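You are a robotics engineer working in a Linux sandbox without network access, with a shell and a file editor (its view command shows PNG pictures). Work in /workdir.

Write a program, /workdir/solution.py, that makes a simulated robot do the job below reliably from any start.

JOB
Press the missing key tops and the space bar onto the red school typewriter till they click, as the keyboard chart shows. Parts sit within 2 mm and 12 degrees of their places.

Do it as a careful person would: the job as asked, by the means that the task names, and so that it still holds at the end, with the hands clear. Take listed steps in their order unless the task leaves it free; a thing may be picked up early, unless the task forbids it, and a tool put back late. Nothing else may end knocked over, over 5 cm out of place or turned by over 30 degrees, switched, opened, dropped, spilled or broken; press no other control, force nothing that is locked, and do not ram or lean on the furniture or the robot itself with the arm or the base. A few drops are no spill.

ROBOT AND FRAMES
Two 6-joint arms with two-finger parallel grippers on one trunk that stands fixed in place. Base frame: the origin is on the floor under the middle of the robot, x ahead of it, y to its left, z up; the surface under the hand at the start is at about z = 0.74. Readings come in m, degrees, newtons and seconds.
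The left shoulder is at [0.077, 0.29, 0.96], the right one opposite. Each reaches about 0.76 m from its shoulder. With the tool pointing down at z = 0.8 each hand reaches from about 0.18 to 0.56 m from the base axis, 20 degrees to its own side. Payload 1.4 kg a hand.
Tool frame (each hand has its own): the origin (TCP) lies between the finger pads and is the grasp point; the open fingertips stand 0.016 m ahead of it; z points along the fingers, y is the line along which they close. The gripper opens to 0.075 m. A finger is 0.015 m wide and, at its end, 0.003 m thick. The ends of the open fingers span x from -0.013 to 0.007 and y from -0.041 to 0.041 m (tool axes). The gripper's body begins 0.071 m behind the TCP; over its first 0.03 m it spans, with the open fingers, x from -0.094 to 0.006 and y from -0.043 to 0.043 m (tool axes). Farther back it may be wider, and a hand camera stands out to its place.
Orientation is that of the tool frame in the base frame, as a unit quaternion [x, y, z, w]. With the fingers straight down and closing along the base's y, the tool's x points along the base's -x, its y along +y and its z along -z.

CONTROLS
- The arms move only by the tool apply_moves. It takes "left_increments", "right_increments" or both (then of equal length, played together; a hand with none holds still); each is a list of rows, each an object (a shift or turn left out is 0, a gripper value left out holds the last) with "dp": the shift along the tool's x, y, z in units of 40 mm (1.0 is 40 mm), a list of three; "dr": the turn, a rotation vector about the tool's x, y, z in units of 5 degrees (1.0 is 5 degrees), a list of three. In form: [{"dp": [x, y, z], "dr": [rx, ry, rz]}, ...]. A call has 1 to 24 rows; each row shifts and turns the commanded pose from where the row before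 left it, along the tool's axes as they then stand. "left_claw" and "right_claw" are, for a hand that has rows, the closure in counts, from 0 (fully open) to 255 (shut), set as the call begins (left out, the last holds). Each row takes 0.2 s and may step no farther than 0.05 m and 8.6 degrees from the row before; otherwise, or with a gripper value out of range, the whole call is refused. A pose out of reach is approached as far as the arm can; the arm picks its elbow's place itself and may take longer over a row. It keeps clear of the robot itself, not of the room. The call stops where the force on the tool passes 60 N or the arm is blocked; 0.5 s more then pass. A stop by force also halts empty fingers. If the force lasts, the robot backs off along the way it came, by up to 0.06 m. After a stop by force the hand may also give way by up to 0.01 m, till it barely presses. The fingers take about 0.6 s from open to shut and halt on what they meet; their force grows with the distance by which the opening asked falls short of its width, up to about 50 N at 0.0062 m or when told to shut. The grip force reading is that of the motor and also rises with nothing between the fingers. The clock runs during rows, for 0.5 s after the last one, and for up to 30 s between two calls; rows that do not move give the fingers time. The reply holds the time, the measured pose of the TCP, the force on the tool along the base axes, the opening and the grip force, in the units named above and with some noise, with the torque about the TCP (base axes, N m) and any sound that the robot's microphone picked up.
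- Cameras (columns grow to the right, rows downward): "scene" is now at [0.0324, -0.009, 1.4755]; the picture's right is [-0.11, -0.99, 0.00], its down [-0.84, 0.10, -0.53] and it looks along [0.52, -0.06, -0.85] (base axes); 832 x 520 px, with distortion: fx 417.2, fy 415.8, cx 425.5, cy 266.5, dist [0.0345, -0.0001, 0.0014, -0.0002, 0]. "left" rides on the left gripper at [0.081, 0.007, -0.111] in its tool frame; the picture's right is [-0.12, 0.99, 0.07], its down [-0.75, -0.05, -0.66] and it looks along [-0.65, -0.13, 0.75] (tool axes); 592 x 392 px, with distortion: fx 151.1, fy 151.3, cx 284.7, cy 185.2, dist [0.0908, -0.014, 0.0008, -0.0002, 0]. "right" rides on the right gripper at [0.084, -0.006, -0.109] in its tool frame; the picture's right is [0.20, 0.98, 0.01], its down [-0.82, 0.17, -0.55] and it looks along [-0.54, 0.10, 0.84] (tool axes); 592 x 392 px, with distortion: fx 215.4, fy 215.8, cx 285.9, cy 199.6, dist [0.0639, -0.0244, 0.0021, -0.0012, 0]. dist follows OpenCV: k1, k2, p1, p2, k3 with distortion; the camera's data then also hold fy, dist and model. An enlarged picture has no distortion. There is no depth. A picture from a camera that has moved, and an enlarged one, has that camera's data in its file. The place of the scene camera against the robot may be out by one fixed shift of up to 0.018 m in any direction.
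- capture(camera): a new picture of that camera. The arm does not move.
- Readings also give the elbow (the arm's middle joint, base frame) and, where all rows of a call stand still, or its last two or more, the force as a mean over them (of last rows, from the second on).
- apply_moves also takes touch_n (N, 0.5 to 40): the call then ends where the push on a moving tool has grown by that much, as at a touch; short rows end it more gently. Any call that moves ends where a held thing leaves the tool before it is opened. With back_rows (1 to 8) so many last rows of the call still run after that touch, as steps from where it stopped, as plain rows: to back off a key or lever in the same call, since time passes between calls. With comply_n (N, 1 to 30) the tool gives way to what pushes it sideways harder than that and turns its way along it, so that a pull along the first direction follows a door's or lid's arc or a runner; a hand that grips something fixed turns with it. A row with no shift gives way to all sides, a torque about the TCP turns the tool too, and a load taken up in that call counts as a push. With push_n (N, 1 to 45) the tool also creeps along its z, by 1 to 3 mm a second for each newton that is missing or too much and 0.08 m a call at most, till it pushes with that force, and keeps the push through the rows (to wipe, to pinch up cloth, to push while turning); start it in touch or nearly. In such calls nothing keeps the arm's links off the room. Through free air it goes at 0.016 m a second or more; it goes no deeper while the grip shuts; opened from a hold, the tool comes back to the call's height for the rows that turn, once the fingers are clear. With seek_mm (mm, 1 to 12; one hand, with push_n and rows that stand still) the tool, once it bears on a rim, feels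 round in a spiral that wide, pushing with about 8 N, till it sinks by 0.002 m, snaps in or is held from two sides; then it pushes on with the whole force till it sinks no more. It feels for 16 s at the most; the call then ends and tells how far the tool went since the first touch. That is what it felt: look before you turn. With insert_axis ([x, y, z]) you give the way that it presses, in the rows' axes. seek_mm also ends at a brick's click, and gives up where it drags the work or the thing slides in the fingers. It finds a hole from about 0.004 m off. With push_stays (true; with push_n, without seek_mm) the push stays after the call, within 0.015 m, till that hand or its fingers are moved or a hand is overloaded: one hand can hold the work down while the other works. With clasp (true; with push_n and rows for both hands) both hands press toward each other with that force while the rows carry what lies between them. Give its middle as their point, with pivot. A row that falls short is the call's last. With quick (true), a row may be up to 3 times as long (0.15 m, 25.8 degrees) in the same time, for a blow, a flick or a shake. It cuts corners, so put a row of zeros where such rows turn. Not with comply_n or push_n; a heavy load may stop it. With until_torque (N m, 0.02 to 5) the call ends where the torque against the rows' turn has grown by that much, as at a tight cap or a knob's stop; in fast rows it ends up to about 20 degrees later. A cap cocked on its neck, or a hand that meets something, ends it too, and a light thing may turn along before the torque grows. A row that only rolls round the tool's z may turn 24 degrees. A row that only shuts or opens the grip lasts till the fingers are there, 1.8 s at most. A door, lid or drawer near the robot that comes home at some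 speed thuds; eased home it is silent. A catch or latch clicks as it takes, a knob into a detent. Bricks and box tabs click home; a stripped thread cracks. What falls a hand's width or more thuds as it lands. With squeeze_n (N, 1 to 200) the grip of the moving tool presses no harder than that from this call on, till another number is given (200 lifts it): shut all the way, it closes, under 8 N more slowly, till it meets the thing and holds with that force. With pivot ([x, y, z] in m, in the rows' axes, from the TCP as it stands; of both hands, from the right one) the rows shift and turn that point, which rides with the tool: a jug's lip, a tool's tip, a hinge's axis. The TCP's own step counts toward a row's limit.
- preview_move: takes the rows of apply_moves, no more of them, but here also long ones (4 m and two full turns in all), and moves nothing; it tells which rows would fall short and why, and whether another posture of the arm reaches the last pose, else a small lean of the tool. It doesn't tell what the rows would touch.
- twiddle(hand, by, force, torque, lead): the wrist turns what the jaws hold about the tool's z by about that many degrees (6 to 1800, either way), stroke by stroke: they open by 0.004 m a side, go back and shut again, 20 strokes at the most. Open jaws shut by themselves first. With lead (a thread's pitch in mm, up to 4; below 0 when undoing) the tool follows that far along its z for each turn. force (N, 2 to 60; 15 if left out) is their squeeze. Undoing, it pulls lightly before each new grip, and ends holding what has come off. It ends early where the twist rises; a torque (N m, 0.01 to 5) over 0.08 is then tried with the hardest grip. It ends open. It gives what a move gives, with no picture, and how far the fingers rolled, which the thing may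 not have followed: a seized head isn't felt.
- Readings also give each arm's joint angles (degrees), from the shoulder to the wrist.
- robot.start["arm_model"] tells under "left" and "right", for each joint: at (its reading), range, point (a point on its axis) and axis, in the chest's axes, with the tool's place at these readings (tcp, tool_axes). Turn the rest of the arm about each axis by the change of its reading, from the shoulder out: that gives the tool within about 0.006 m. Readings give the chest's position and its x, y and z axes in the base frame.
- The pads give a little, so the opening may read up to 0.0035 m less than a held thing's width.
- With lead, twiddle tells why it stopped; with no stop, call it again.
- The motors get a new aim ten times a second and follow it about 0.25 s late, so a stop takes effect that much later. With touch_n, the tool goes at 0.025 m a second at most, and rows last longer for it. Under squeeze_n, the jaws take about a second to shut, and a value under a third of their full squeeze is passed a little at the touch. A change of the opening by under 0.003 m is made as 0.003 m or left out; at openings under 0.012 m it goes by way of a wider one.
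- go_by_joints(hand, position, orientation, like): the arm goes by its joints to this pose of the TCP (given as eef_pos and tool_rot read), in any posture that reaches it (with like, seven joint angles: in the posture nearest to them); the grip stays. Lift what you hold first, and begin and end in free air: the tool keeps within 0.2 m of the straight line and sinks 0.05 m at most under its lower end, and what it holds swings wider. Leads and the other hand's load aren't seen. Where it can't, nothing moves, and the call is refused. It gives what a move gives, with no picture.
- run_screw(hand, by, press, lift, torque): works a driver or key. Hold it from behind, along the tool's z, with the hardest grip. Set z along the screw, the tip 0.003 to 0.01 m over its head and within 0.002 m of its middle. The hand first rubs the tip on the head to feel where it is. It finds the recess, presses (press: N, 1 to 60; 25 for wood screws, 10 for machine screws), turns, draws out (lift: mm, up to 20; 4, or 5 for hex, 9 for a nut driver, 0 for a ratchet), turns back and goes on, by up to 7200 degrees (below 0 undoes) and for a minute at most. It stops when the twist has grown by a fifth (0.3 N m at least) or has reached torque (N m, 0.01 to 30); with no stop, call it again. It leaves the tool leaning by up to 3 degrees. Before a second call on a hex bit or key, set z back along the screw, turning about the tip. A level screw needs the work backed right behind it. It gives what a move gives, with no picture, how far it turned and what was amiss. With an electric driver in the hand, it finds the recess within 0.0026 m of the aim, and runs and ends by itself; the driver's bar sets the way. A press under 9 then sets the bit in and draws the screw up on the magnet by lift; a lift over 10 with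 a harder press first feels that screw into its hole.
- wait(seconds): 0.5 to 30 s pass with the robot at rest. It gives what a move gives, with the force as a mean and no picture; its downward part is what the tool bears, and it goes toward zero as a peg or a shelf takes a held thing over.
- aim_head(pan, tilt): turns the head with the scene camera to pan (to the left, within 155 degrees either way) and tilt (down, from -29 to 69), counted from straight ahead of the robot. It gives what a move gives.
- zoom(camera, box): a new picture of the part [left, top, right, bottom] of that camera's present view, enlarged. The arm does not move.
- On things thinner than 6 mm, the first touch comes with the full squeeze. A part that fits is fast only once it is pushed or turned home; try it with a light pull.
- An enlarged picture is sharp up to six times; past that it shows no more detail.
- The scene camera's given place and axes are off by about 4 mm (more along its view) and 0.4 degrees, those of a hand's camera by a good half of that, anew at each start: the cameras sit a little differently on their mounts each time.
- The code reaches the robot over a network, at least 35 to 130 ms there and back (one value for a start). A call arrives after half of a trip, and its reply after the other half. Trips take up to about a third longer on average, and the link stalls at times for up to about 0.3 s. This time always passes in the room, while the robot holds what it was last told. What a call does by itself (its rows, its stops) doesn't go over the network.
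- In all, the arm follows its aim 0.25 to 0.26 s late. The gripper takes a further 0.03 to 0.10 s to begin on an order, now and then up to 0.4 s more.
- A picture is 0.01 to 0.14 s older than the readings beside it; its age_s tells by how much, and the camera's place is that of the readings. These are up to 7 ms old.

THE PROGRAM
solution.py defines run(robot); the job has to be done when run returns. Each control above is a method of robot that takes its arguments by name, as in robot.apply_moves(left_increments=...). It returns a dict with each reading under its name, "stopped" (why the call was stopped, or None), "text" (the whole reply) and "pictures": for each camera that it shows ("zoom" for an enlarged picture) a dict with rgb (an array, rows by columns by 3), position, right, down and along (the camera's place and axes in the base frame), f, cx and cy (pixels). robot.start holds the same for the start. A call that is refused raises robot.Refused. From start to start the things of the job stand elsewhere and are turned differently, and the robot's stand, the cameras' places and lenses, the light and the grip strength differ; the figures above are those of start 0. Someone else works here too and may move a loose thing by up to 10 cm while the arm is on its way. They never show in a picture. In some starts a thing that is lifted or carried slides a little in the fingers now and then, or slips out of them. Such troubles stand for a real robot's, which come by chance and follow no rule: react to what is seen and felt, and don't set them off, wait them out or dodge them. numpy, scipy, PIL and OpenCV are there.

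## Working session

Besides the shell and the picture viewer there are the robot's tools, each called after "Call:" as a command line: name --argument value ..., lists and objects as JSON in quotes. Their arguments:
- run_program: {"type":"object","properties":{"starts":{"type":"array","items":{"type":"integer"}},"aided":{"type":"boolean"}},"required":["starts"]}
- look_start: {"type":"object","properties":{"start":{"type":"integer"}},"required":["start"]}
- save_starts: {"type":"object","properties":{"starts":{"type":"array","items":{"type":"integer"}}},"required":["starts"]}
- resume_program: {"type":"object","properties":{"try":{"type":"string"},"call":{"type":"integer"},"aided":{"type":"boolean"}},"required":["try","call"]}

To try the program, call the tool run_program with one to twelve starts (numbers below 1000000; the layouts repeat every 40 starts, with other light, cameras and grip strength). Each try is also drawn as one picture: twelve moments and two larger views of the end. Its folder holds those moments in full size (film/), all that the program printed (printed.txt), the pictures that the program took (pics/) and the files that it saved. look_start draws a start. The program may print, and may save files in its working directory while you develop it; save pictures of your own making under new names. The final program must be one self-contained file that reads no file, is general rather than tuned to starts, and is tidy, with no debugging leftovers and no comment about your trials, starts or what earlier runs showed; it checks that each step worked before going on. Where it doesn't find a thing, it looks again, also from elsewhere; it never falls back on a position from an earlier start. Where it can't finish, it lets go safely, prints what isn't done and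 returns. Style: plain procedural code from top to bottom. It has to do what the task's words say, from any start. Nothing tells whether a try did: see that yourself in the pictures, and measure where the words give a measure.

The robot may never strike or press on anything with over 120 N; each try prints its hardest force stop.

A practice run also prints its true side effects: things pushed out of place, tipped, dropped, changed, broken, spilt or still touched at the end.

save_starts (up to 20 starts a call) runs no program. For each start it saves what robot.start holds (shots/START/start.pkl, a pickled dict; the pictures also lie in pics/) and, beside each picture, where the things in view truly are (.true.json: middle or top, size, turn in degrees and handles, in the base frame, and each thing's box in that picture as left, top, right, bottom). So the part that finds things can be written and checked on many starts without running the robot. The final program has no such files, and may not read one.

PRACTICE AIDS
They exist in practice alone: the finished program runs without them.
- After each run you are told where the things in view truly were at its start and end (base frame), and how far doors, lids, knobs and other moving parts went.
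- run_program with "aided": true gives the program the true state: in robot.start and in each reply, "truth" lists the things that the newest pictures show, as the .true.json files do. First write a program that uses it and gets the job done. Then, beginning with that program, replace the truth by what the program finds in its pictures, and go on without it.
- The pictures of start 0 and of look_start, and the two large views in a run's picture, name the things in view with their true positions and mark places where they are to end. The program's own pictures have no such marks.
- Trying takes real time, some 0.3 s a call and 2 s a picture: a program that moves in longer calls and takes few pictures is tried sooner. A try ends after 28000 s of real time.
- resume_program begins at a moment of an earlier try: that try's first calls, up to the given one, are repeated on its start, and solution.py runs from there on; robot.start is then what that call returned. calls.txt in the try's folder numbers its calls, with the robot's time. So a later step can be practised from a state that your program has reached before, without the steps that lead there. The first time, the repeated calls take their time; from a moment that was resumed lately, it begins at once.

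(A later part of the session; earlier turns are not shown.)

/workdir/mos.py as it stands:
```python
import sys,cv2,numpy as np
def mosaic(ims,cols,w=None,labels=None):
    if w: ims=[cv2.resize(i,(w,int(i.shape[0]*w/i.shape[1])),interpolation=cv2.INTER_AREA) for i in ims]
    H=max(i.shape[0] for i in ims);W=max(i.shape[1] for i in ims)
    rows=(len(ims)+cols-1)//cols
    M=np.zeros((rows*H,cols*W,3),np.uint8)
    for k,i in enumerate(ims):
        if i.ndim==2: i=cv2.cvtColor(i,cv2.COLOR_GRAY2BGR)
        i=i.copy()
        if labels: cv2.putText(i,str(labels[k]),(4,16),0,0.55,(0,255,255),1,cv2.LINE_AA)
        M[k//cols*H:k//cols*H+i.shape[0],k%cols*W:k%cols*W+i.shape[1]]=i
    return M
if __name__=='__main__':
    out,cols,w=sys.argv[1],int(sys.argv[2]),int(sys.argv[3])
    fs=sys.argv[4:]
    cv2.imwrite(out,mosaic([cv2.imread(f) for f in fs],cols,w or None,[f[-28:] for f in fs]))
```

```bash
cd /workdir; head -150 runs/016_start0/log.txt | cut -c1-220
```

```text
   5.0 spot #1 K [0.78, 0.59, 0.51, 0.51] [322.13 282.18] -91.29
   5.0 found #2 (0, 7, 64, 64, 0.19) [-0.1, -1.7, 12.1] [387.69 282.1  771.83] -89.95
   5.0   peg 4 SHIFT [0.94 0.67] [0.47 0.94 0.94]
   5.0   peg 8 Z [0.97 0.91] [0.61 0.65 0.97]
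   5.0   peg 0 S [0.98 0.89] [0.73 0.79 0.98]
   5.0   peg 7 D [0.97 0.8 ] [0.8  0.8  0.97]
   5.0   peg 6 V [0.97 0.4 ] [0.64 0.86 0.97]
   5.0   peg 5 G [0.97 0.68] [0.84 0.86 0.97]
   5.0   peg 1 N [0.97 0.91] [0.75 0.78 0.97]
   5.0   peg 2 K [0.97 0.65] [0.73 0.83 0.97]
   5.0   peg 3 L [0.97 0.47] [0.68 0.71 0.97]
   5.0   bar 131.875 76.66016 0
   5.0 spot #4 7 [0.67, 0.66, 0.66, 0.66] [352.29 -45.38] -16.96
   5.0   LOST #5 (0, 0, 0, 0, inf) None
   5.0   LOST #6 (1, 1, 0, 0, 22.78) None
   5.0 spot #6 E [0.66, 0.65, 0.64, 0.63] [395.38 -65.43] 5.43
   5.0   LOST #7 (0, 0, 0, 0, inf) None
   5.0   LOST #8 (0, 0, 0, 0, inf) None
   5.0 spot #9 7 [0.62, 0.62, 0.61, 0.61] [515.5   61.59] 76.09
   5.0   LOST #10 (2, 2, 0, 0, 14.5) None
   5.0   LOST #11 (2, 2, 0, 0, 19.48) None
   5.0 spot #11 E [0.62, 0.62, 0.62, 0.61] [628.11  82.03] -98.48
   5.0   LOST #12 (0, 0, 0, 0, inf) None
   5.0   LOST #13 (0, 0, 0, 0, inf) None
   5.0 spot #13 K [0.53, 0.53, 0.53, 0.53] [662.86  50.7 ] -79.19
   5.0 spot #14 7 [0.7, 0.67, 0.67, 0.66] [396.12 -66.24] 5.43
   5.0   LOST #15 (0, 0, 0, 0, inf) None
   5.0   LOST #16 (0, 0, 0, 0, inf) None
   5.0 spot #16 E [0.71, 0.71, 0.7, 0.7] [396.12 -66.24] 5.43
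   5.0   LOST #17 (0, 0, 0, 0, inf) None
   5.0   LOST #18 (0, 0, 0, 0, inf) None
  13.6 spot #19 K [0.76, 0.62, 0.51, 0.49] [ 354.06 -293.59] -91.29
  13.6 found #20 (0, 7, 61, 61, 0.19) [0.1, -2.5, 9.9] [ 418.48 -293.5   774.21] -89.61
  13.6   peg 2 SHIFT [0.96 0.67] [0.46 0.48 0.96]
  13.6   peg 6 M [0.99 0.54] [0.6  0.72 0.99]
  13.6   peg 4 J [0.99 0.51] [0.66 0.71 0.99]
  13.6   peg 8 H [0.98 0.93] [0.7  0.74 0.98]
  13.6   peg 0 B [0.99 0.86] [0.76 0.78 0.99]
  13.6   peg 5 F [0.99 0.44] [0.66 0.72 0.99]
  13.6   peg 3 C [0.98 0.59] [0.69 0.74 0.98]
  13.6   peg 1 X [0.98 0.93] [0.61 0.66 0.98]
  13.6   peg 7 A [0.99 0.35] [0.62 0.64 0.99]
  13.6   bar 146.01367 48.8125 14
  13.6 spot #22 7 [0.78, 0.78, 0.78, 0.78] [429.28 -63.49] 92.39
  13.6   LOST #23 (0, 0, 0, 0, inf) None
  13.6   LOST #24 (0, 0, 0, 0, inf) None
  13.6 spot #24 E [0.76, 0.74, 0.73, 0.73] [429.25 -28.29] -93.04
  13.6   LOST #25 (0, 0, 0, 0, inf) None
  13.6   LOST #26 (0, 0, 0, 0, inf) None
  13.6 spot #27 7 [0.73, 0.69, 0.67, 0.65] [660.1   -6.34] -71.3
  13.6   LOST #28 (1, 1, 0, 0, 21.47) None
  13.6   LOST #29 (1, 1, 0, 0, 21.48) None
  13.6 spot #29 E [0.65, 0.63, 0.63, 0.62] [663.14  -5.81] 97.83
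  13.6   LOST #30 (0, 0, 0, 0, inf) None
  13.6   LOST #31 (0, 0, 0, 0, inf) None
  13.6 spot #32 7 [0.8, 0.79, 0.79, 0.79] [429.59 -45.7 ] -87.61
  13.6   LOST #33 (0, 0, 0, 0, inf) None
  13.6   LOST #34 (0, 0, 0, 0, inf) None
  13.6 spot #34 E [0.76, 0.75, 0.73, 0.72] [428.94 -28.22] -93.04
  13.6   LOST #35 (0, 0, 0, 0, inf) None
  13.6   LOST #36 (1, 1, 0, 0, 22.21) None
  22.2 spot #37 7 [0.63, 0.63, 0.62, 0.62] [470.42  44.33] 86.96
  22.2   LOST #38 (4, 5, 0, 0, 3.77) None
  22.2   LOST #39 (0, 0, 0, 0, inf) None
  22.2 spot #39 E [0.61, 0.58, 0.56, 0.56] [473.32  44.18] -93.04
  22.2 found #40 (20, 20, 0, 0, 0.43) [36.7, -18.3, -8.3] [520.57 -18.75 733.49] -87.7
  22.2 survey done 27.41 4.43
  25.3  approach 75 #41 (9, 9, 61, 61, 0.07) [12.5, 9.4, -2.5]
  25.3 sight #42 0.77 [ 0.23 -2.34  0.  ]
  27.0  approach 40 #43 (9, 9, 58, 58, 0.06) [1.3, 3.6, 0.7]
  27.0 sight #44 0.78 [ 0.78 -2.7   0.  ]
  28.5  approach 12 #45 (9, 9, 51, 51, 0.05) [1.6, 2.2, -0.7]
  28.5 sight #46 0.81 [ 0.31 -2.54  0.  ]
  31.6   ! {'stopped': "stopped in row 11 (left hand): the force on the tool changed by as much as was asked; the commanded pose now lies on the row's line, as far along as the tool got"}
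  31.6 touch 0.9394 size 1.0326 [-0.5, 0.4, 1.1] [0.4167, 0.2916, 0.7641] #47 (7, 7, 47, 48, 0.06) [0.8, 1.0, 2.1]
  32.5 touch 0.9394 size 1.0326 [-1.0, 0.9, 3.7] [0.4164, 0.2922, 0.7635] #48 (7, 7, 46, 47, 0.06) [-0.5, -0.2, -0.7]
  33.5 touch 0.9390 size 1.0331 [-1.4, -0.7, 6.3] [0.4163, 0.2919, 0.7633] #49 (7, 7, 46, 47, 0.06) [0.3, -0.1, -0.2]
  34.5 touch 0.9385 size 1.0335 [-3.3, 0.7, 12.6] [0.4164, 0.2917, 0.7631] #50 (7, 7, 46, 47, 0.06) [0.2, 0.1, -0.1]
  41.9  approach 75 #52 (10, 13, 45, 45, 0.07) [4.6, 11.8, -12.4]
  41.9 sight #53 0.72 [0.59 4.02 0.  ]
  43.6  approach 40 #54 (9, 9, 32, 32, 0.06) [2.0, -1.1, 1.0]
  43.6 sight #55 0.77 [0.95 1.84 0.  ]
  45.1  approach 12 #56 (9, 10, 34, 35, 0.05) [1.6, -0.4, 0.7]
  45.1 sight #57 0.75 [-0.55  1.69  0.  ]
  47.2   ! {'stopped': "stopped in row 6 (right hand): the force on the tool changed by as much as was asked; the commanded pose now lies on the row's line, as far along as the tool got"}
  47.2 touch 1.0603 size 0.9747 [0.7, 0.2, 1.9] [0.4476, -0.3245, 0.7675] #58 (9, 11, 32, 35, 0.05) [-0.8, 0.6, -1.3]
  48.1 touch 1.0600 size 0.9750 [-0.8, 0.8, 2.9] [0.4474, -0.3243, 0.767] #59 (10, 11, 31, 33, 0.05) [-0.2, -0.2, -0.5]
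  49.1 touch 1.0599 size 0.9752 [-1.1, -0.6, 6.3] [0.4471, -0.3243, 0.7666] #60 (10, 11, 31, 33, 0.05) [0.0, -0.3, -0.4]
  50.0 touch 1.0597 size 0.9753 [-2.3, 0.4, 8.7] [0.4469, -0.325, 0.7664] #61 (9, 11, 32, 34, 0.05) [0.7, -0.2, -0.1]
  52.4 PART space bar right 35 90.0 10.0 real 59.93 5.27
  56.4  approach 35 #63 (16, 16, 44, 44, 0.12) [-0.5, -3.9, -3.8]
  58.0  align 10 [-1.18 -0.13 -0.48] [ 0.44 -0.38  0.08] #64 (14, 15, 40, 41, 0.13) [1.4, -0.5, 0.4]
  59.0  align 0 [-2.88 -0.83 -0.81] [-0.32  0.31  0.61] #65 (12, 15, 36, 36, 0.15) [2.5, -0.6, 0.6]
  59.9  align 0 [-0.55  1.32 -0.42] [-0.18  0.33  0.07] #66 (12, 15, 38, 38, 0.15) [-0.3, 0.5, 0.2]
  60.9  align 0 [ 0.88 -0.63 -1.58] [ 0.04 -0.1  -0.34] #67 (12, 15, 36, 37, 0.16) [-0.4, -0.1, 0.3]
  61.8  align 0 [0.84 0.62 1.05] [ 0.03 -0.14 -0.08] #68 (12, 15, 40, 40, 0.15) [-1.4, -0.1, -0.2]
  62.8  align 0 [ 0.81 -0.81 -0.44] [-0.13 -0.14 -0.08] #69 (12, 15, 37, 38, 0.16) [-0.0, 0.2, 0.1]
  64.5  gripped 14.3 15.5 13.7 [ 0.32 -0.5  12.28] [ 0.06  0.1  -0.23] #70 (12, 15, 48, 53, 0.14) [0.4, 0.5, 0.6]
  69.3   LOST #71 (2, 2, 0, 0, 10.91) None
  70.7  approach 45 #72 (10, 10, 0, 0, 0.47) [25.5, 17.2, 3.6]
  73.0  align 20 [ 0.39 -2.21 -3.93] [0.21 0.06 0.11] #73 (14, 14, 0, 0, 0.21) [1.6, 1.7, 4.7]
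  74.0  align 20 [-0.35  0.29 -0.46] [-0.13  0.11 -0.02] #74 (15, 15, 0, 0, 0.18) [-0.1, -0.1, 0.3]
  75.3  align 7 [-0.3   0.5   0.85] [-0.25  0.07  0.04] #76 (14, 14, 0, 0, 0.2) [0.5, 0.1, 0.1]
  87.7   ! {'stopped': 'stopped in row 3 (right hand): sank; ', 'the right tool went since the first touch': [0.0025, 0.0002, -0.0057], 'heard': 'snap'}
  87.7  pushed [ 0.1   2.29 -1.  ] [-0.41  0.19 -0.08] [0.5, -0.1, 0.5] 14.3 #77 (14, 14, 0, 0, 0.19) [0.0, -0.1, 0.1]
  89.1  released [-0.9, -1.3, 1.7] 14.3 13.2
  90.7 PART SHIFT right 35 0.0 28.0 real 98.85 5.92
  95.1  approach 35 #79 (6, 8, 59, 59, 0.08) [-2.7, 4.3, 2.2]
  95.1  on peg 0.94 [-0.33 -0.18  0.  ]
  96.7  align 10 [-0.92  0.6  -1.61] [-0.14  0.01 -0.49] #80 (7, 8, 56, 56, 0.07) [0.3, -0.6, 0.1]
  97.7  align 0 [-1.11  0.58  0.08] [-0.22 -0.03 -0.06] #81 (7, 8, 51, 51, 0.07) [1.2, -0.3, 0.2]
  98.6  align 0 [-1.18 -0.12 -1.42] [ 0.04 -0.1  -0.01] #82 (7, 8, 47, 48, 0.07) [1.3, 0.0, 0.4]
  99.6  align 0 [ 0.89 -0.2  -0.07] [ 0.2  -0.16 -0.06] #83 (7, 8, 48, 49, 0.07) [0.1, 0.0, 0.3]
 101.1  gripped 16.2 17.16 17.8 [ 1.67 -0.03 13.29] [0.2  0.24 0.29] #84 (5, 7, 49, 50, 0.08) [0.4, -0.3, 0.1]
 105.1  approach 45 #85 (19, 19, 0, 0, 0.2) [-8.5, 4.2, -14.1]
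 106.9  align 20 [-0.81 -0.43 -0.87] [-0.07 -0.17 -0.14] #86 (15, 15, 0, 0, 0.22) [0.8, -0.6, 0.9]
 106.9  held #87 16.2 0.7 [-0.02 -0.04  0.  ]
 108.2  align 7 [-1.19  0.71 -0.15] [-0.13 -0.14 -0.08] #88 (13, 13, 0, 0, 0.25) [1.0, 0.0, 0.8]
 109.1  align 7 [-0.41 -1.41 -1.8 ] [-0.35 -0.25 -0.1 ] #89 (13, 13, 0, 0, 0.25) [0.3, 0.4, -0.0]
 110.0  align 7 [-1.19 -0.69 -0.45] [0.07 0.08 0.03] #90 (13, 13, 0, 0, 0.26) [0.7, 0.1, 0.0]
 111.0  align 7 [-0.08 -0.18  0.03] [ 0.17  0.07 -0.13] #91 (14, 14, 0, 0, 0.25) [0.2, 0.6, -0.1]
 113.9   ! {'stopped': 'stopped in row 3 (right hand): sank; ', 'the right tool went since the first touch': [-0.0003, 0.0, -0.0008], 'heard': 'snap'}
 113.9  pushed [ 0.06 -0.99  0.97] [0.36 0.11 0.09] [1.0, -0.1, 3.5] 16.2 #92 (13, 13, 0, 0, 0.25) [-1.2, -1.3, -0.2]
 115.5  released [-0.8, -0.5, 3.7] 17.9 0.0
 117.4  SEATED SHIFT True 0.9 [-0.27  0.53  0.  ] #93 (16, 16, 0, 0, 0.22) [-0.4, 0.6, 0.1]
 117.4 PART M right 35 0.0 28.0 real 125.99 6.48
 119.1  approach 35 #94 (2, 13, 83, 85, 0.12) [-1.4, 2.3, -5.7]
 119.1  on peg 0.98 [ 0.08 -1.56  0.  ]
 120.7  align 10 [-0.91 -1.73 -0.3 ] [-0.12 -0.16  0.29] #95 (1, 8, 75, 78, 0.13) [1.2, -0.3, 0.7]
 121.7  align 0 [-2.77  0.36 -1.46] [-0.12  0.12  0.39] #96 (0, 6, 71, 74, 0.15) [2.0, 0.3, 0.8]
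 122.6  align 0 [-1.22  0.12 -0.98] [-0.19  0.26  0.16] #97 (0, 6, 70, 74, 0.15) [0.2, 0.6, -0.2]
 123.6  align 0 [1.66 0.35 0.44] [ 0.28 -0.23 -0.59] #98 (0, 7, 71, 72, 0.14) [-1.0, -0.5, 0.1]
 124.5  align 0 [0.98 1.07 0.97] [-0.03 -0.17 -0.22] #99 (0, 7, 72, 74, 0.14) [0.0, -0.1, -0.3]
 125.5  align 0 [-0.14 -0.95 -0.38] [-0.01  0.29  0.31] #100 (0, 7, 72, 75, 0.14) [0.2, 0.3, -0.1]
 127.1  gripped 14.0 14.78 15.4 [ 0.98  0.02 13.25] [0.21 0.04 0.06] #101 (1, 7, 72, 74, 0.14) [-0.8, -0.3, 0.4]
 131.2  approach 45 #102 (19, 19, 0, 0, 0.1) [1.0, -2.9, -5.2]
 132.8  align 20 [ 0.29 -1.72 -2.07] [-0.17 -0.3  -0.04] #103 (15, 15, 0, 0, 0.1) [1.0, -0.2, 1.2]
 132.8  held #104 13.7 0.0 [0. 0. 0.]
 134.1  align 7 [-1.94  0.26  0.13] [0.02 0.1  0.12] #105 (14, 14, 0, 0, 0.1) [1.9, 0.6, 0.5]
 135.1  align 7 [-0.86  0.42 -0.99] [ 0.21  0.16 -0.02] #106 (15, 15, 0, 0, 0.1) [-0.3, 0.2, 0.5]
 136.1  align 7 [ 0.59 -0.12 -0.38] [ 0.1   0.15 -0.05] #107 (15, 15, 0, 0, 0.1) [0.3, -0.0, -0.0]
 138.2   ! {'stopped': 'stopped in row 3 (right hand): sank; ', 'the right tool went since the first touch': [0.0002, -0.0002, -0.0009], 'heard': 'snap'}
 138.2  pushed [0.18 1.89 1.89] [0.71 0.08 0.02] [-0.6, -0.2, 1.2] 13.7 #108 (14, 14, 0, 0, 0.1) [0.0, -0.1, -0.4]
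 139.3  released [-0.9, -0.6, 2.1] 13.7 13.8
 141.2   LOST #109 (0, 0, 0, 0, inf) None
 141.2 PART N left 35 0.0 28.0 real 150.07 7.12
 147.4  approach 35 #110 (7, 7, 51, 52, 0.05) [-2.9, 1.9, -0.5]
 147.4  on peg 0.97 [-0.09  0.12  0.  ]
 148.7  align 10 [-0.17 -1.74  2.29] [0.38 0.08 0.01] #111 (8, 8, 47, 48, 0.05) [1.3, 1.2, 0.3]
 149.9  align 0 [-1.28 -0.38 -0.37] [-0.22  0.16  0.13] #112 (7, 8, 44, 45, 0.05) [0.4, 0.8, 0.6]
```

```bash
cd /workdir; for s in 0 5; do ls -l --time-style=full-iso runs/016_start$s/pics/*.png | awk '{print $7,$9}' | awk 'NR%30==4' ; ls -l --time-style=full-iso runs/016_start$s/ | awk '{print $7,$9}'; done; grep -v "align\|spot\|peg" runs/016_start0/log.txt | sed -n '75,260p' | cut -c1-200
```

```text
00:00:00.000000000 runs/016_start0/pics/003_zoom.png
00:00:00.000000000 runs/016_start0/pics/037_zoom.png
00:00:00.000000000 runs/016_start0/pics/092_zoom.png
00:00:00.000000000 runs/016_start0/pics/163_zoom.png
00:00:00.000000000 runs/016_start0/pics/237_zoom.png
00:00:00.000000000 runs/016_start0/pics/314_zoom.png
00:00:00.000000000 runs/016_start0/pics/388_zoom.png
00:00:00.000000000 runs/016_start0/pics/454_zoom.png
00:00:00.000000000 runs/016_start0/pics/520_zoom.png
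00:00:00.000000000 runs/016_start0/pics/585_zoom.png
 
00:00:00.000000000 calls.txt
00:40:09.684766030 dump.pkl
00:40:20.105409009 film
00:00:00.000000000 film.png
00:40:07.845403945 log.txt
00:40:07.160957135 pics
00:40:09.684766030 printed.txt
00:31:25.548202479 solution.py
00:00:00.000000000 runs/016_start5/pics/004_zoom.png
00:00:00.000000000 runs/016_start5/pics/058_zoom.png
00:00:00.000000000 runs/016_start5/pics/131_zoom.png
00:00:00.000000000 runs/016_start5/pics/202_zoom.png
00:00:00.000000000 runs/016_start5/pics/273_zoom.png
00:00:00.000000000 runs/016_start5/pics/339_zoom.png
00:00:00.000000000 runs/016_start5/pics/404_zoom.png
00:00:00.000000000 runs/016_start5/pics/476_zoom.png
00:00:00.000000000 runs/016_start5/pics/544_zoom.png
 
00:00:00.000000000 calls.txt
00:40:53.939585574 dump.pkl
00:41:09.169411078 film
00:00:00.000000000 film.png
00:40:52.239984918 log.txt
00:40:51.640870529 pics
00:40:53.939585574 printed.txt
00:31:30.373686610 solution.py
 131.2  approach 45 #102 (19, 19, 0, 0, 0.1) [1.0, -2.9, -5.2]
 132.8  held #104 13.7 0.0 [0. 0. 0.]
 138.2   ! {'stopped': 'stopped in row 3 (right hand): sank; ', 'the right tool went since the first touch': [0.0002, -0.0002, -0.0009], 'heard': 'snap'}
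 138.2  pushed [0.18 1.89 1.89] [0.71 0.08 0.02] [-0.6, -0.2, 1.2] 13.7 #108 (14, 14, 0, 0, 0.1) [0.0, -0.1, -0.4]
 139.3  released [-0.9, -0.6, 2.1] 13.7 13.8
 141.2   LOST #109 (0, 0, 0, 0, inf) None
 141.2 PART N left 35 0.0 28.0 real 150.07 7.12
 147.4  approach 35 #110 (7, 7, 51, 52, 0.05) [-2.9, 1.9, -0.5]
 154.3  gripped 13.7 14.78 14.3 [ 1.99 -0.32 13.85] [-0.5   0.43  0.01] #116 (4, 7, 44, 44, 0.05) [0.4, 0.1, -0.5]
 159.3   LOST #117 (1, 1, 0, 0, 22.46) None
 160.6   LOST #118 (3, 3, 0, 0, 0.52) None
 160.6 SETBACK lost from sight
 162.4 PART B right 35 0.0 28.0 real 167.69 7.5
 169.3  approach 35 #119 (4, 5, 58, 58, 0.09) [1.8, -5.3, -0.2]
 174.7  gripped 14.0 14.78 14.8 [ 1.89 -0.1  12.88] [ 0.15 -0.14  0.02] #123 (4, 5, 53, 54, 0.1) [-0.0, 0.1, 0.0]
 179.0   LOST #124 (1, 1, 0, 0, 22.0) None
 180.4   LOST #125 (3, 3, 0, 0, 4.7) None
 180.4 SETBACK lost from sight
 182.2 PART V left 35 0.0 28.0 real 187.74 7.81
 188.1   ! {'heard': 'thud, thud'}
 188.1  approach 35 #126 (1, 15, 80, 82, 0.14) [0.4, 0.1, -10.8]
 192.9  gripped 13.7 14.78 14.5 [ 2.33 -0.19 13.58] [-0.16  0.14  0.16] #130 (1, 7, 68, 70, 0.15) [0.5, 0.0, -0.1]
 197.9   LOST #131 (4, 4, 0, 0, 0.56) None
 199.3   LOST #132 (2, 2, 0, 0, 9.46) None
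 199.3 SETBACK lost from sight
 201.0 PART C right 35 0.0 28.0 real 209.01 8.13
 207.3   ! {'heard': 'thud'}
 207.3  approach 35 #133 (5, 9, 62, 69, 0.08) [-2.2, 1.6, -0.8]
 211.4  gripped 14.0 14.78 18.6 [ 1.99  0.   12.62] [ 0.12 -0.2  -0.17] #136 (8, 11, 51, 64, 0.07) [0.3, 0.0, 0.1]
 216.0   LOST #137 (1, 1, 0, 0, 22.66) None
 217.3   LOST #138 (0, 0, 0, 0, inf) None
 217.3 SETBACK lost from sight
 219.1 PART X right 35 0.0 28.0 real 230.83 8.43
 222.1   ! {'heard': 'thud'}
 222.1  approach 35 #139 (3, 4, 61, 62, 0.07) [-2.7, 1.0, 1.8]
 228.9  gripped 14.0 14.78 15.1 [ 1.53  0.15 13.81] [-0.11 -0.3  -0.11] #145 (2, 4, 51, 53, 0.08) [-1.1, 0.1, 0.2]
 233.9   LOST #146 (1, 1, 0, 0, 23.13) None
 235.2   LOST #147 (0, 0, 0, 0, inf) None
 235.2 SETBACK lost from sight
 237.0 PART Z left 35 0.0 28.0 real 250.16 8.8
 243.5   ! {'heard': 'thud'}
 243.5  approach 35 #148 (0, 12, 67, 67, 0.22) [-11.0, 0.9, 6.6]
 249.7  gripped 14.0 14.78 14.7 [ 1.49 -0.12 13.4 ] [-0.12 -0.   -0.17] #153 (1, 6, 63, 65, 0.19) [1.0, -0.9, -0.5]
 253.6   LOST #154 (0, 0, 0, 0, inf) None
 255.0   LOST #155 (4, 4, 0, 0, 1.02) None
 255.0 SETBACK lost from sight
 256.8 PART SHIFT left 35 0.0 28.0 real 271.09 9.15
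 259.4   ! {'heard': 'thud'}
 259.4  approach 35 #156 (3, 6, 55, 55, 0.08) [1.7, -8.0, -1.9]
 265.4  gripped 16.2 17.16 19.6 [ 2.17 -0.1  13.36] [ 0.18  0.22 -0.07] #161 (6, 9, 54, 58, 0.05) [-0.6, -0.0, 0.2]
 269.7   LOST #162 (4, 4, 0, 0, 0.94) None
 271.1   LOST #163 (1, 1, 0, 0, 24.58) None
 271.1 SETBACK lost from sight
 272.9 PART L left 35 0.0 36.0 real 288.68 9.5
 275.5   ! {'heard': 'thud'}
 275.5  approach 35 #164 (2, 5, 49, 51, 0.1) [1.9, -3.7, -7.1]
 282.7  gripped 14.0 14.78 14.8 [ 0.28  0.23 14.22] [-0.03 -0.11 -0.19] #170 (9, 11, 48, 54, 0.06) [-0.2, -0.0, -0.0]
 288.1   LOST #171 (2, 2, 0, 0, 5.29) None
 289.6   LOST #172 (0, 0, 0, 0, inf) None
 289.6 SETBACK lost from sight
 291.4 PART K left 35 0.0 32.0 real 308.39 9.87
 294.8   ! {'heard': 'thud'}
 294.8  approach 35 #173 (1, 3, 42, 42, 0.16) [-9.3, -2.1, 11.0]
 300.6  gripped 14.0 14.78 18.5 [ 2.06  0.16 12.7 ] [-0.04  0.05  0.23] #178 (1, 2, 40, 41, 0.18) [0.1, -0.0, 0.1]
 305.2   LOST #179 (0, 0, 0, 0, inf) None
 306.6   LOST #180 (4, 4, 0, 0, 0.47) None
 306.6 SETBACK lost from sight
 308.4 PART J right 35 0.0 28.0 real 328.3 10.21
 315.0   ! {'heard': 'thud, thud, thud'}
 315.0  approach 35 #181 (7, 11, 63, 75, 0.06) [-2.1, 1.4, -0.9]
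 321.8  gripped 14.0 14.78 14.7 [ 3.01 -0.08 14.22] [0.22 0.32 0.07] #187 (9, 9, 53, 70, 0.05) [-0.3, 0.3, -0.3]
 326.4   LOST #188 (0, 0, 0, 0, inf) None
 327.7  approach 45 #189 (17, 17, 0, 0, 0.13) [27.5, -19.2, -3.1]
 331.1  held #192 13.7 0.63 [-0.3  -0.65  0.  ]
 334.4   ! {'stopped': 'stopped in row 3 (right hand): sank; ', 'the right tool went since the first touch': [-0.0001, -0.0001, -0.0015], 'heard': 'snap'}
 334.4  pushed [0.08 0.2  0.38] [0.22 0.01 0.27] [-0.7, -0.1, 2.9] 13.7 #194 (16, 16, 0, 0, 0.06) [-0.3, -0.3, -0.1]
 335.6  released [-1.4, -0.6, 2.5] 13.7 12.9
 338.1  SEATED J True 0.98 [0.09 0.91 0.  ] #195 (22, 22, 0, 0, 0.06) [-1.2, 1.0, -0.5]
 338.1 PART H right 35 0.0 28.0 real 364.68 10.77
 341.1  approach 35 #196 (0, 2, 69, 77, 0.16) [-1.7, 6.1, 2.0]
 346.3  gripped 14.0 14.78 15.2 [ 2.33 -0.72 13.85] [-0.05  0.05 -0.29] #200 (0, 1, 71, 72, 0.15) [1.4, 0.4, -0.6]
 351.1  approach 45 #201 (18, 20, 0, 0, 0.08) [0.6, -0.6, -1.1]
 352.5  held #203 14.0 0.45 [-0.48  0.4   0.  ]
 358.1   ! {'stopped': 'stopped in row 3 (right hand): sank; ', 'the right tool went since the first touch': [-0.0002, -0.0003, -0.0009], 'heard': 'snap'}
 358.1  pushed [ 0.15  2.65 -1.11] [ 0.66 -0.12  0.09] [-1.3, 0.2, 1.3] 14.0 #207 (14, 15, 0, 0, 0.07) [-0.8, -0.3, 0.1]
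 359.3  released [-1.1, -0.7, 1.7] 14.0 14.5
 361.6  SEATED H True 0.95 [0.07 0.83 0.  ] #208 (19, 20, 0, 0, 0.07) [1.5, 1.3, -0.4]
 361.6 PART G left 35 0.0 28.0 real 391.97 11.25
 368.0   ! {'heard': 'thud, thud, thud'}
 368.0  approach 35 #209 (2, 3, 52, 53, 0.11) [-4.6, -1.1, -1.9]
 374.1  gripped 14.0 14.78 14.6 [ 1.6  -0.13 12.68] [ 0.03 -0.06  0.09] #214 (1, 2, 50, 50, 0.11) [-0.5, -0.1, -0.4]
 378.7  approach 45 #215 (21, 23, 0, 0, 0.07) [-10.4, 9.8, -3.0]
 381.3  held #218 14.0 0.72 [-0.04 -0.2   0.  ]
 388.5   ! {'stopped': 'stopped in row 3 (left hand): sank; ', 'the left tool went since the first touch': [-0.0001, 0.0003, -0.0009], 'heard': 'snap'}
 388.5  pushed [ 0.13 -0.14  0.5 ] [ 1.18 -0.21 -0.27] [-2.1, 2.6, 0.9] 14.0 #223 (13, 14, 0, 0, 0.08) [-0.4, 1.9, -1.5]
 389.7  released [-1.2, 2.1, 0.3] 14.0 15.0
 391.3   ! {'heard': 'pop'}
 391.3  SEATED G True 0.0 [0. 0. 0.] #224 (16, 18, 0, 0, 0.08) [-2.6, -2.8, 0.1]
 391.3 PART F right 35 0.0 28.0 real 422.6 11.82
 398.3  approach 35 #225 (7, 8, 54, 60, 0.08) [-4.6, -2.9, -0.4]
 402.3  gripped 13.7 14.78 14.7 [ 2.16 -0.62 13.12] [ 0.24 -0.09  0.06] #228 (7, 7, 45, 62, 0.08) [-0.1, 0.0, 0.2]
 406.9  approach 45 #229 (18, 20, 0, 0, 0.07) [-0.4, -1.2, -2.7]
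 408.3  held #231 13.4 0.57 [ 0.23 -4.67  0.  ]
 416.1   ! {'stopped': 'stopped in row 3 (right hand): sank; ', 'the right tool went since the first touch': [0.0003, 0.0003, -0.0008], 'heard': 'snap'}
 416.1  pushed [ 0.32 -0.14  3.16] [-0.28 -0.07 -0.01] [-1.2, 0.0, 3.7] 13.4 #238 (13, 15, 0, 0, 0.08) [-0.6, 0.1, 0.1]
 417.3  released [-1.4, -1.2, 3.5] 13.4 13.4
 419.1  SEATED F True 0.98 [0.19 0.9  0.  ] #239 (17, 19, 0, 0, 0.07) [-1.8, 0.3, -0.1]
 419.1 PART D left 35 0.0 28.0 real 458.44 12.4
 425.3   ! {'heard': 'thud, thud, thud, thud'}
 425.3  approach 35 #240 (0, 9, 76, 79, 0.1) [0.0, -0.6, -7.8]
 431.3  gripped 14.0 14.78 14.2 [ 1.94  0.18 12.84] [-0.2   0.21 -0.09] #245 (0, 1, 74, 78, 0.11) [-0.0, 0.5, 0.7]
 436.4  approach 45 #246 (19, 22, 0, 0, 0.11) [0.7, 2.9, -5.7]
 439.2  held #249 14.0 0.81 [-0.21 -2.24  0.  ]
 443.6   ! {'stopped': 'stopped in row 3 (left hand): sank; ', 'the left tool went since the first touch': [0.0, 0.0, -0.0009], 'heard': 'snap'}
 443.6  pushed [0.   2.14 0.41] [ 0.74 -0.22  0.23] [-0.4, 1.5, 1.0] 14.0 #252 (11, 15, 0, 0, 0.13) [0.3, 1.4, 0.7]
 444.8  released [-0.4, 0.5, 1.5] 14.0 14.5
 446.9  SEATED D True 0.96 [-0.03  0.87  0.  ] #253 (16, 19, 0, 0, 0.1) [-1.7, -1.9, -0.6]
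 446.9 PART S left 35 0.0 28.0 real 485.69 12.94
 450.7  approach 35 #254 (1, 1, 45, 45, 0.25) [1.9, -7.8, 1.8]
 456.4  gripped 13.7 14.78 14.5 [ 2.66  0.23 13.69] [-0.21  0.25 -0.02] #259 (0, 0, 45, 47, 0.31) [0.1, -0.2, -0.2]
 461.4  approach 45 #260 (16, 20, 0, 0, 0.14) [-2.6, 1.4, -3.0]
 463.8  held #263 13.7 0.74 [-0.22  0.7   0.  ]
 470.4   ! {'stopped': 'stopped in row 3 (left hand): sank; ', 'the left tool went since the first touch': [-0.0004, -0.0001, -0.0009], 'heard': 'snap'}
 470.4  pushed [ 0.06 -0.9   0.19] [ 0.39 -0.47  0.14] [-2.3, 1.6, -0.7] 13.7 #268 (14, 18, 0, 0, 0.14) [-0.3, 0.5, -0.6]
 471.6  released [-1.5, 1.6, -0.3] 13.7 14.2
 473.2   LOST #269 (0, 0, 0, 0, inf) None
 473.2 PART A right 35 0.0 28.0 real 514.13 13.59
 477.4   ! {'heard': 'thud'}
 480.0  approach 35 #270 (0, 3, 79, 86, 0.11) [8.3, 3.2, -3.2]
 483.9 SETBACK the fingers did not close on it
```

```bash
cd /workdir; cat > show.py <<'E'
import sys,glob,cv2,numpy as np
from mos import mosaic
def files(run): return sorted(glob.glob(f'/workdir/runs/{run}/pics/*_zoom.png'),key=lambda f:int(f.split('/')[-1].split('_')[0]))
if __name__=='__main__':
    cols,w=int(sys.argv[1]),int(sys.argv[2]);ims=[];lab=[]
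    for a in sys.argv[3:]:
        if 'start' in a: F=files(a);run=a;continue
        r=[int(x) for x in a.split('-')]
        for n in range(r[0],r[-1]+1):
            ims.append((255*(cv2.imread(F[n-1])[::-1,::-1]/255.)**0.75).astype(np.uint8));lab.append(f'{run} #{n}')
    cv2.imwrite('/workdir/tmp/a.png',mosaic(ims,cols,w,lab))
E
python3 show.py 4 450 016_start0 42 44 46 47 53 55 57 58 22 32 95 104; grep "sight\|touch " runs/016_start5/log.txt | cut -c1-100
```

```text
  16.9 sight #14 0.8 [ 5.14 -1.81  0.  ]
  18.6 sight #16 0.75 [ 4.43 -1.66  0.  ]
  20.0 sight #18 0.83 [ 4.62 -1.96  0.  ]
  22.5 touch 0.9707 size 0.9993 [1.0, 0.5, 1.4] [0.4339, 0.2957, 0.7728] #19 (10, 10, 49, 54, 0.05) 
  23.4 touch 0.9708 size 0.9992 [-1.3, 0.7, 2.6] [0.4338, 0.2957, 0.7725] #20 (12, 12, 49, 55, 0.04)
  24.3 touch 0.9705 size 0.9995 [-1.2, 0.4, 7.4] [0.4335, 0.2959, 0.7721] #21 (11, 11, 49, 55, 0.05)
  25.3 touch 0.9703 size 0.9997 [-3.4, -0.7, 10.6] [0.4334, 0.2966, 0.7718] #22 (11, 11, 49, 55, 0.0
  32.6 sight #25 0.79 [-0.22  1.89  0.  ]
  34.2 sight #27 0.81 [-0.12  1.74  0.  ]
  35.6 sight #29 0.81 [-1.43  1.74  0.  ]
  38.0 touch 1.0369 size 0.9642 [1.2, -0.6, 1.9] [0.4486, -0.3329, 0.771] #30 (8, 8, 31, 31, 0.06) [
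  39.0 touch 1.0371 size 0.9640 [-1.8, -0.5, 4.0] [0.4485, -0.3333, 0.7706] #31 (8, 8, 31, 31, 0.06)
  39.9 touch 1.0370 size 0.9640 [-1.0, 0.1, 6.0] [0.4484, -0.3328, 0.7701] #32 (8, 8, 31, 31, 0.06) 
  40.8 touch 1.0366 size 0.9644 [-1.0, -0.6, 10.5] [0.4483, -0.3333, 0.7698] #33 (8, 8, 31, 31, 0.06
```

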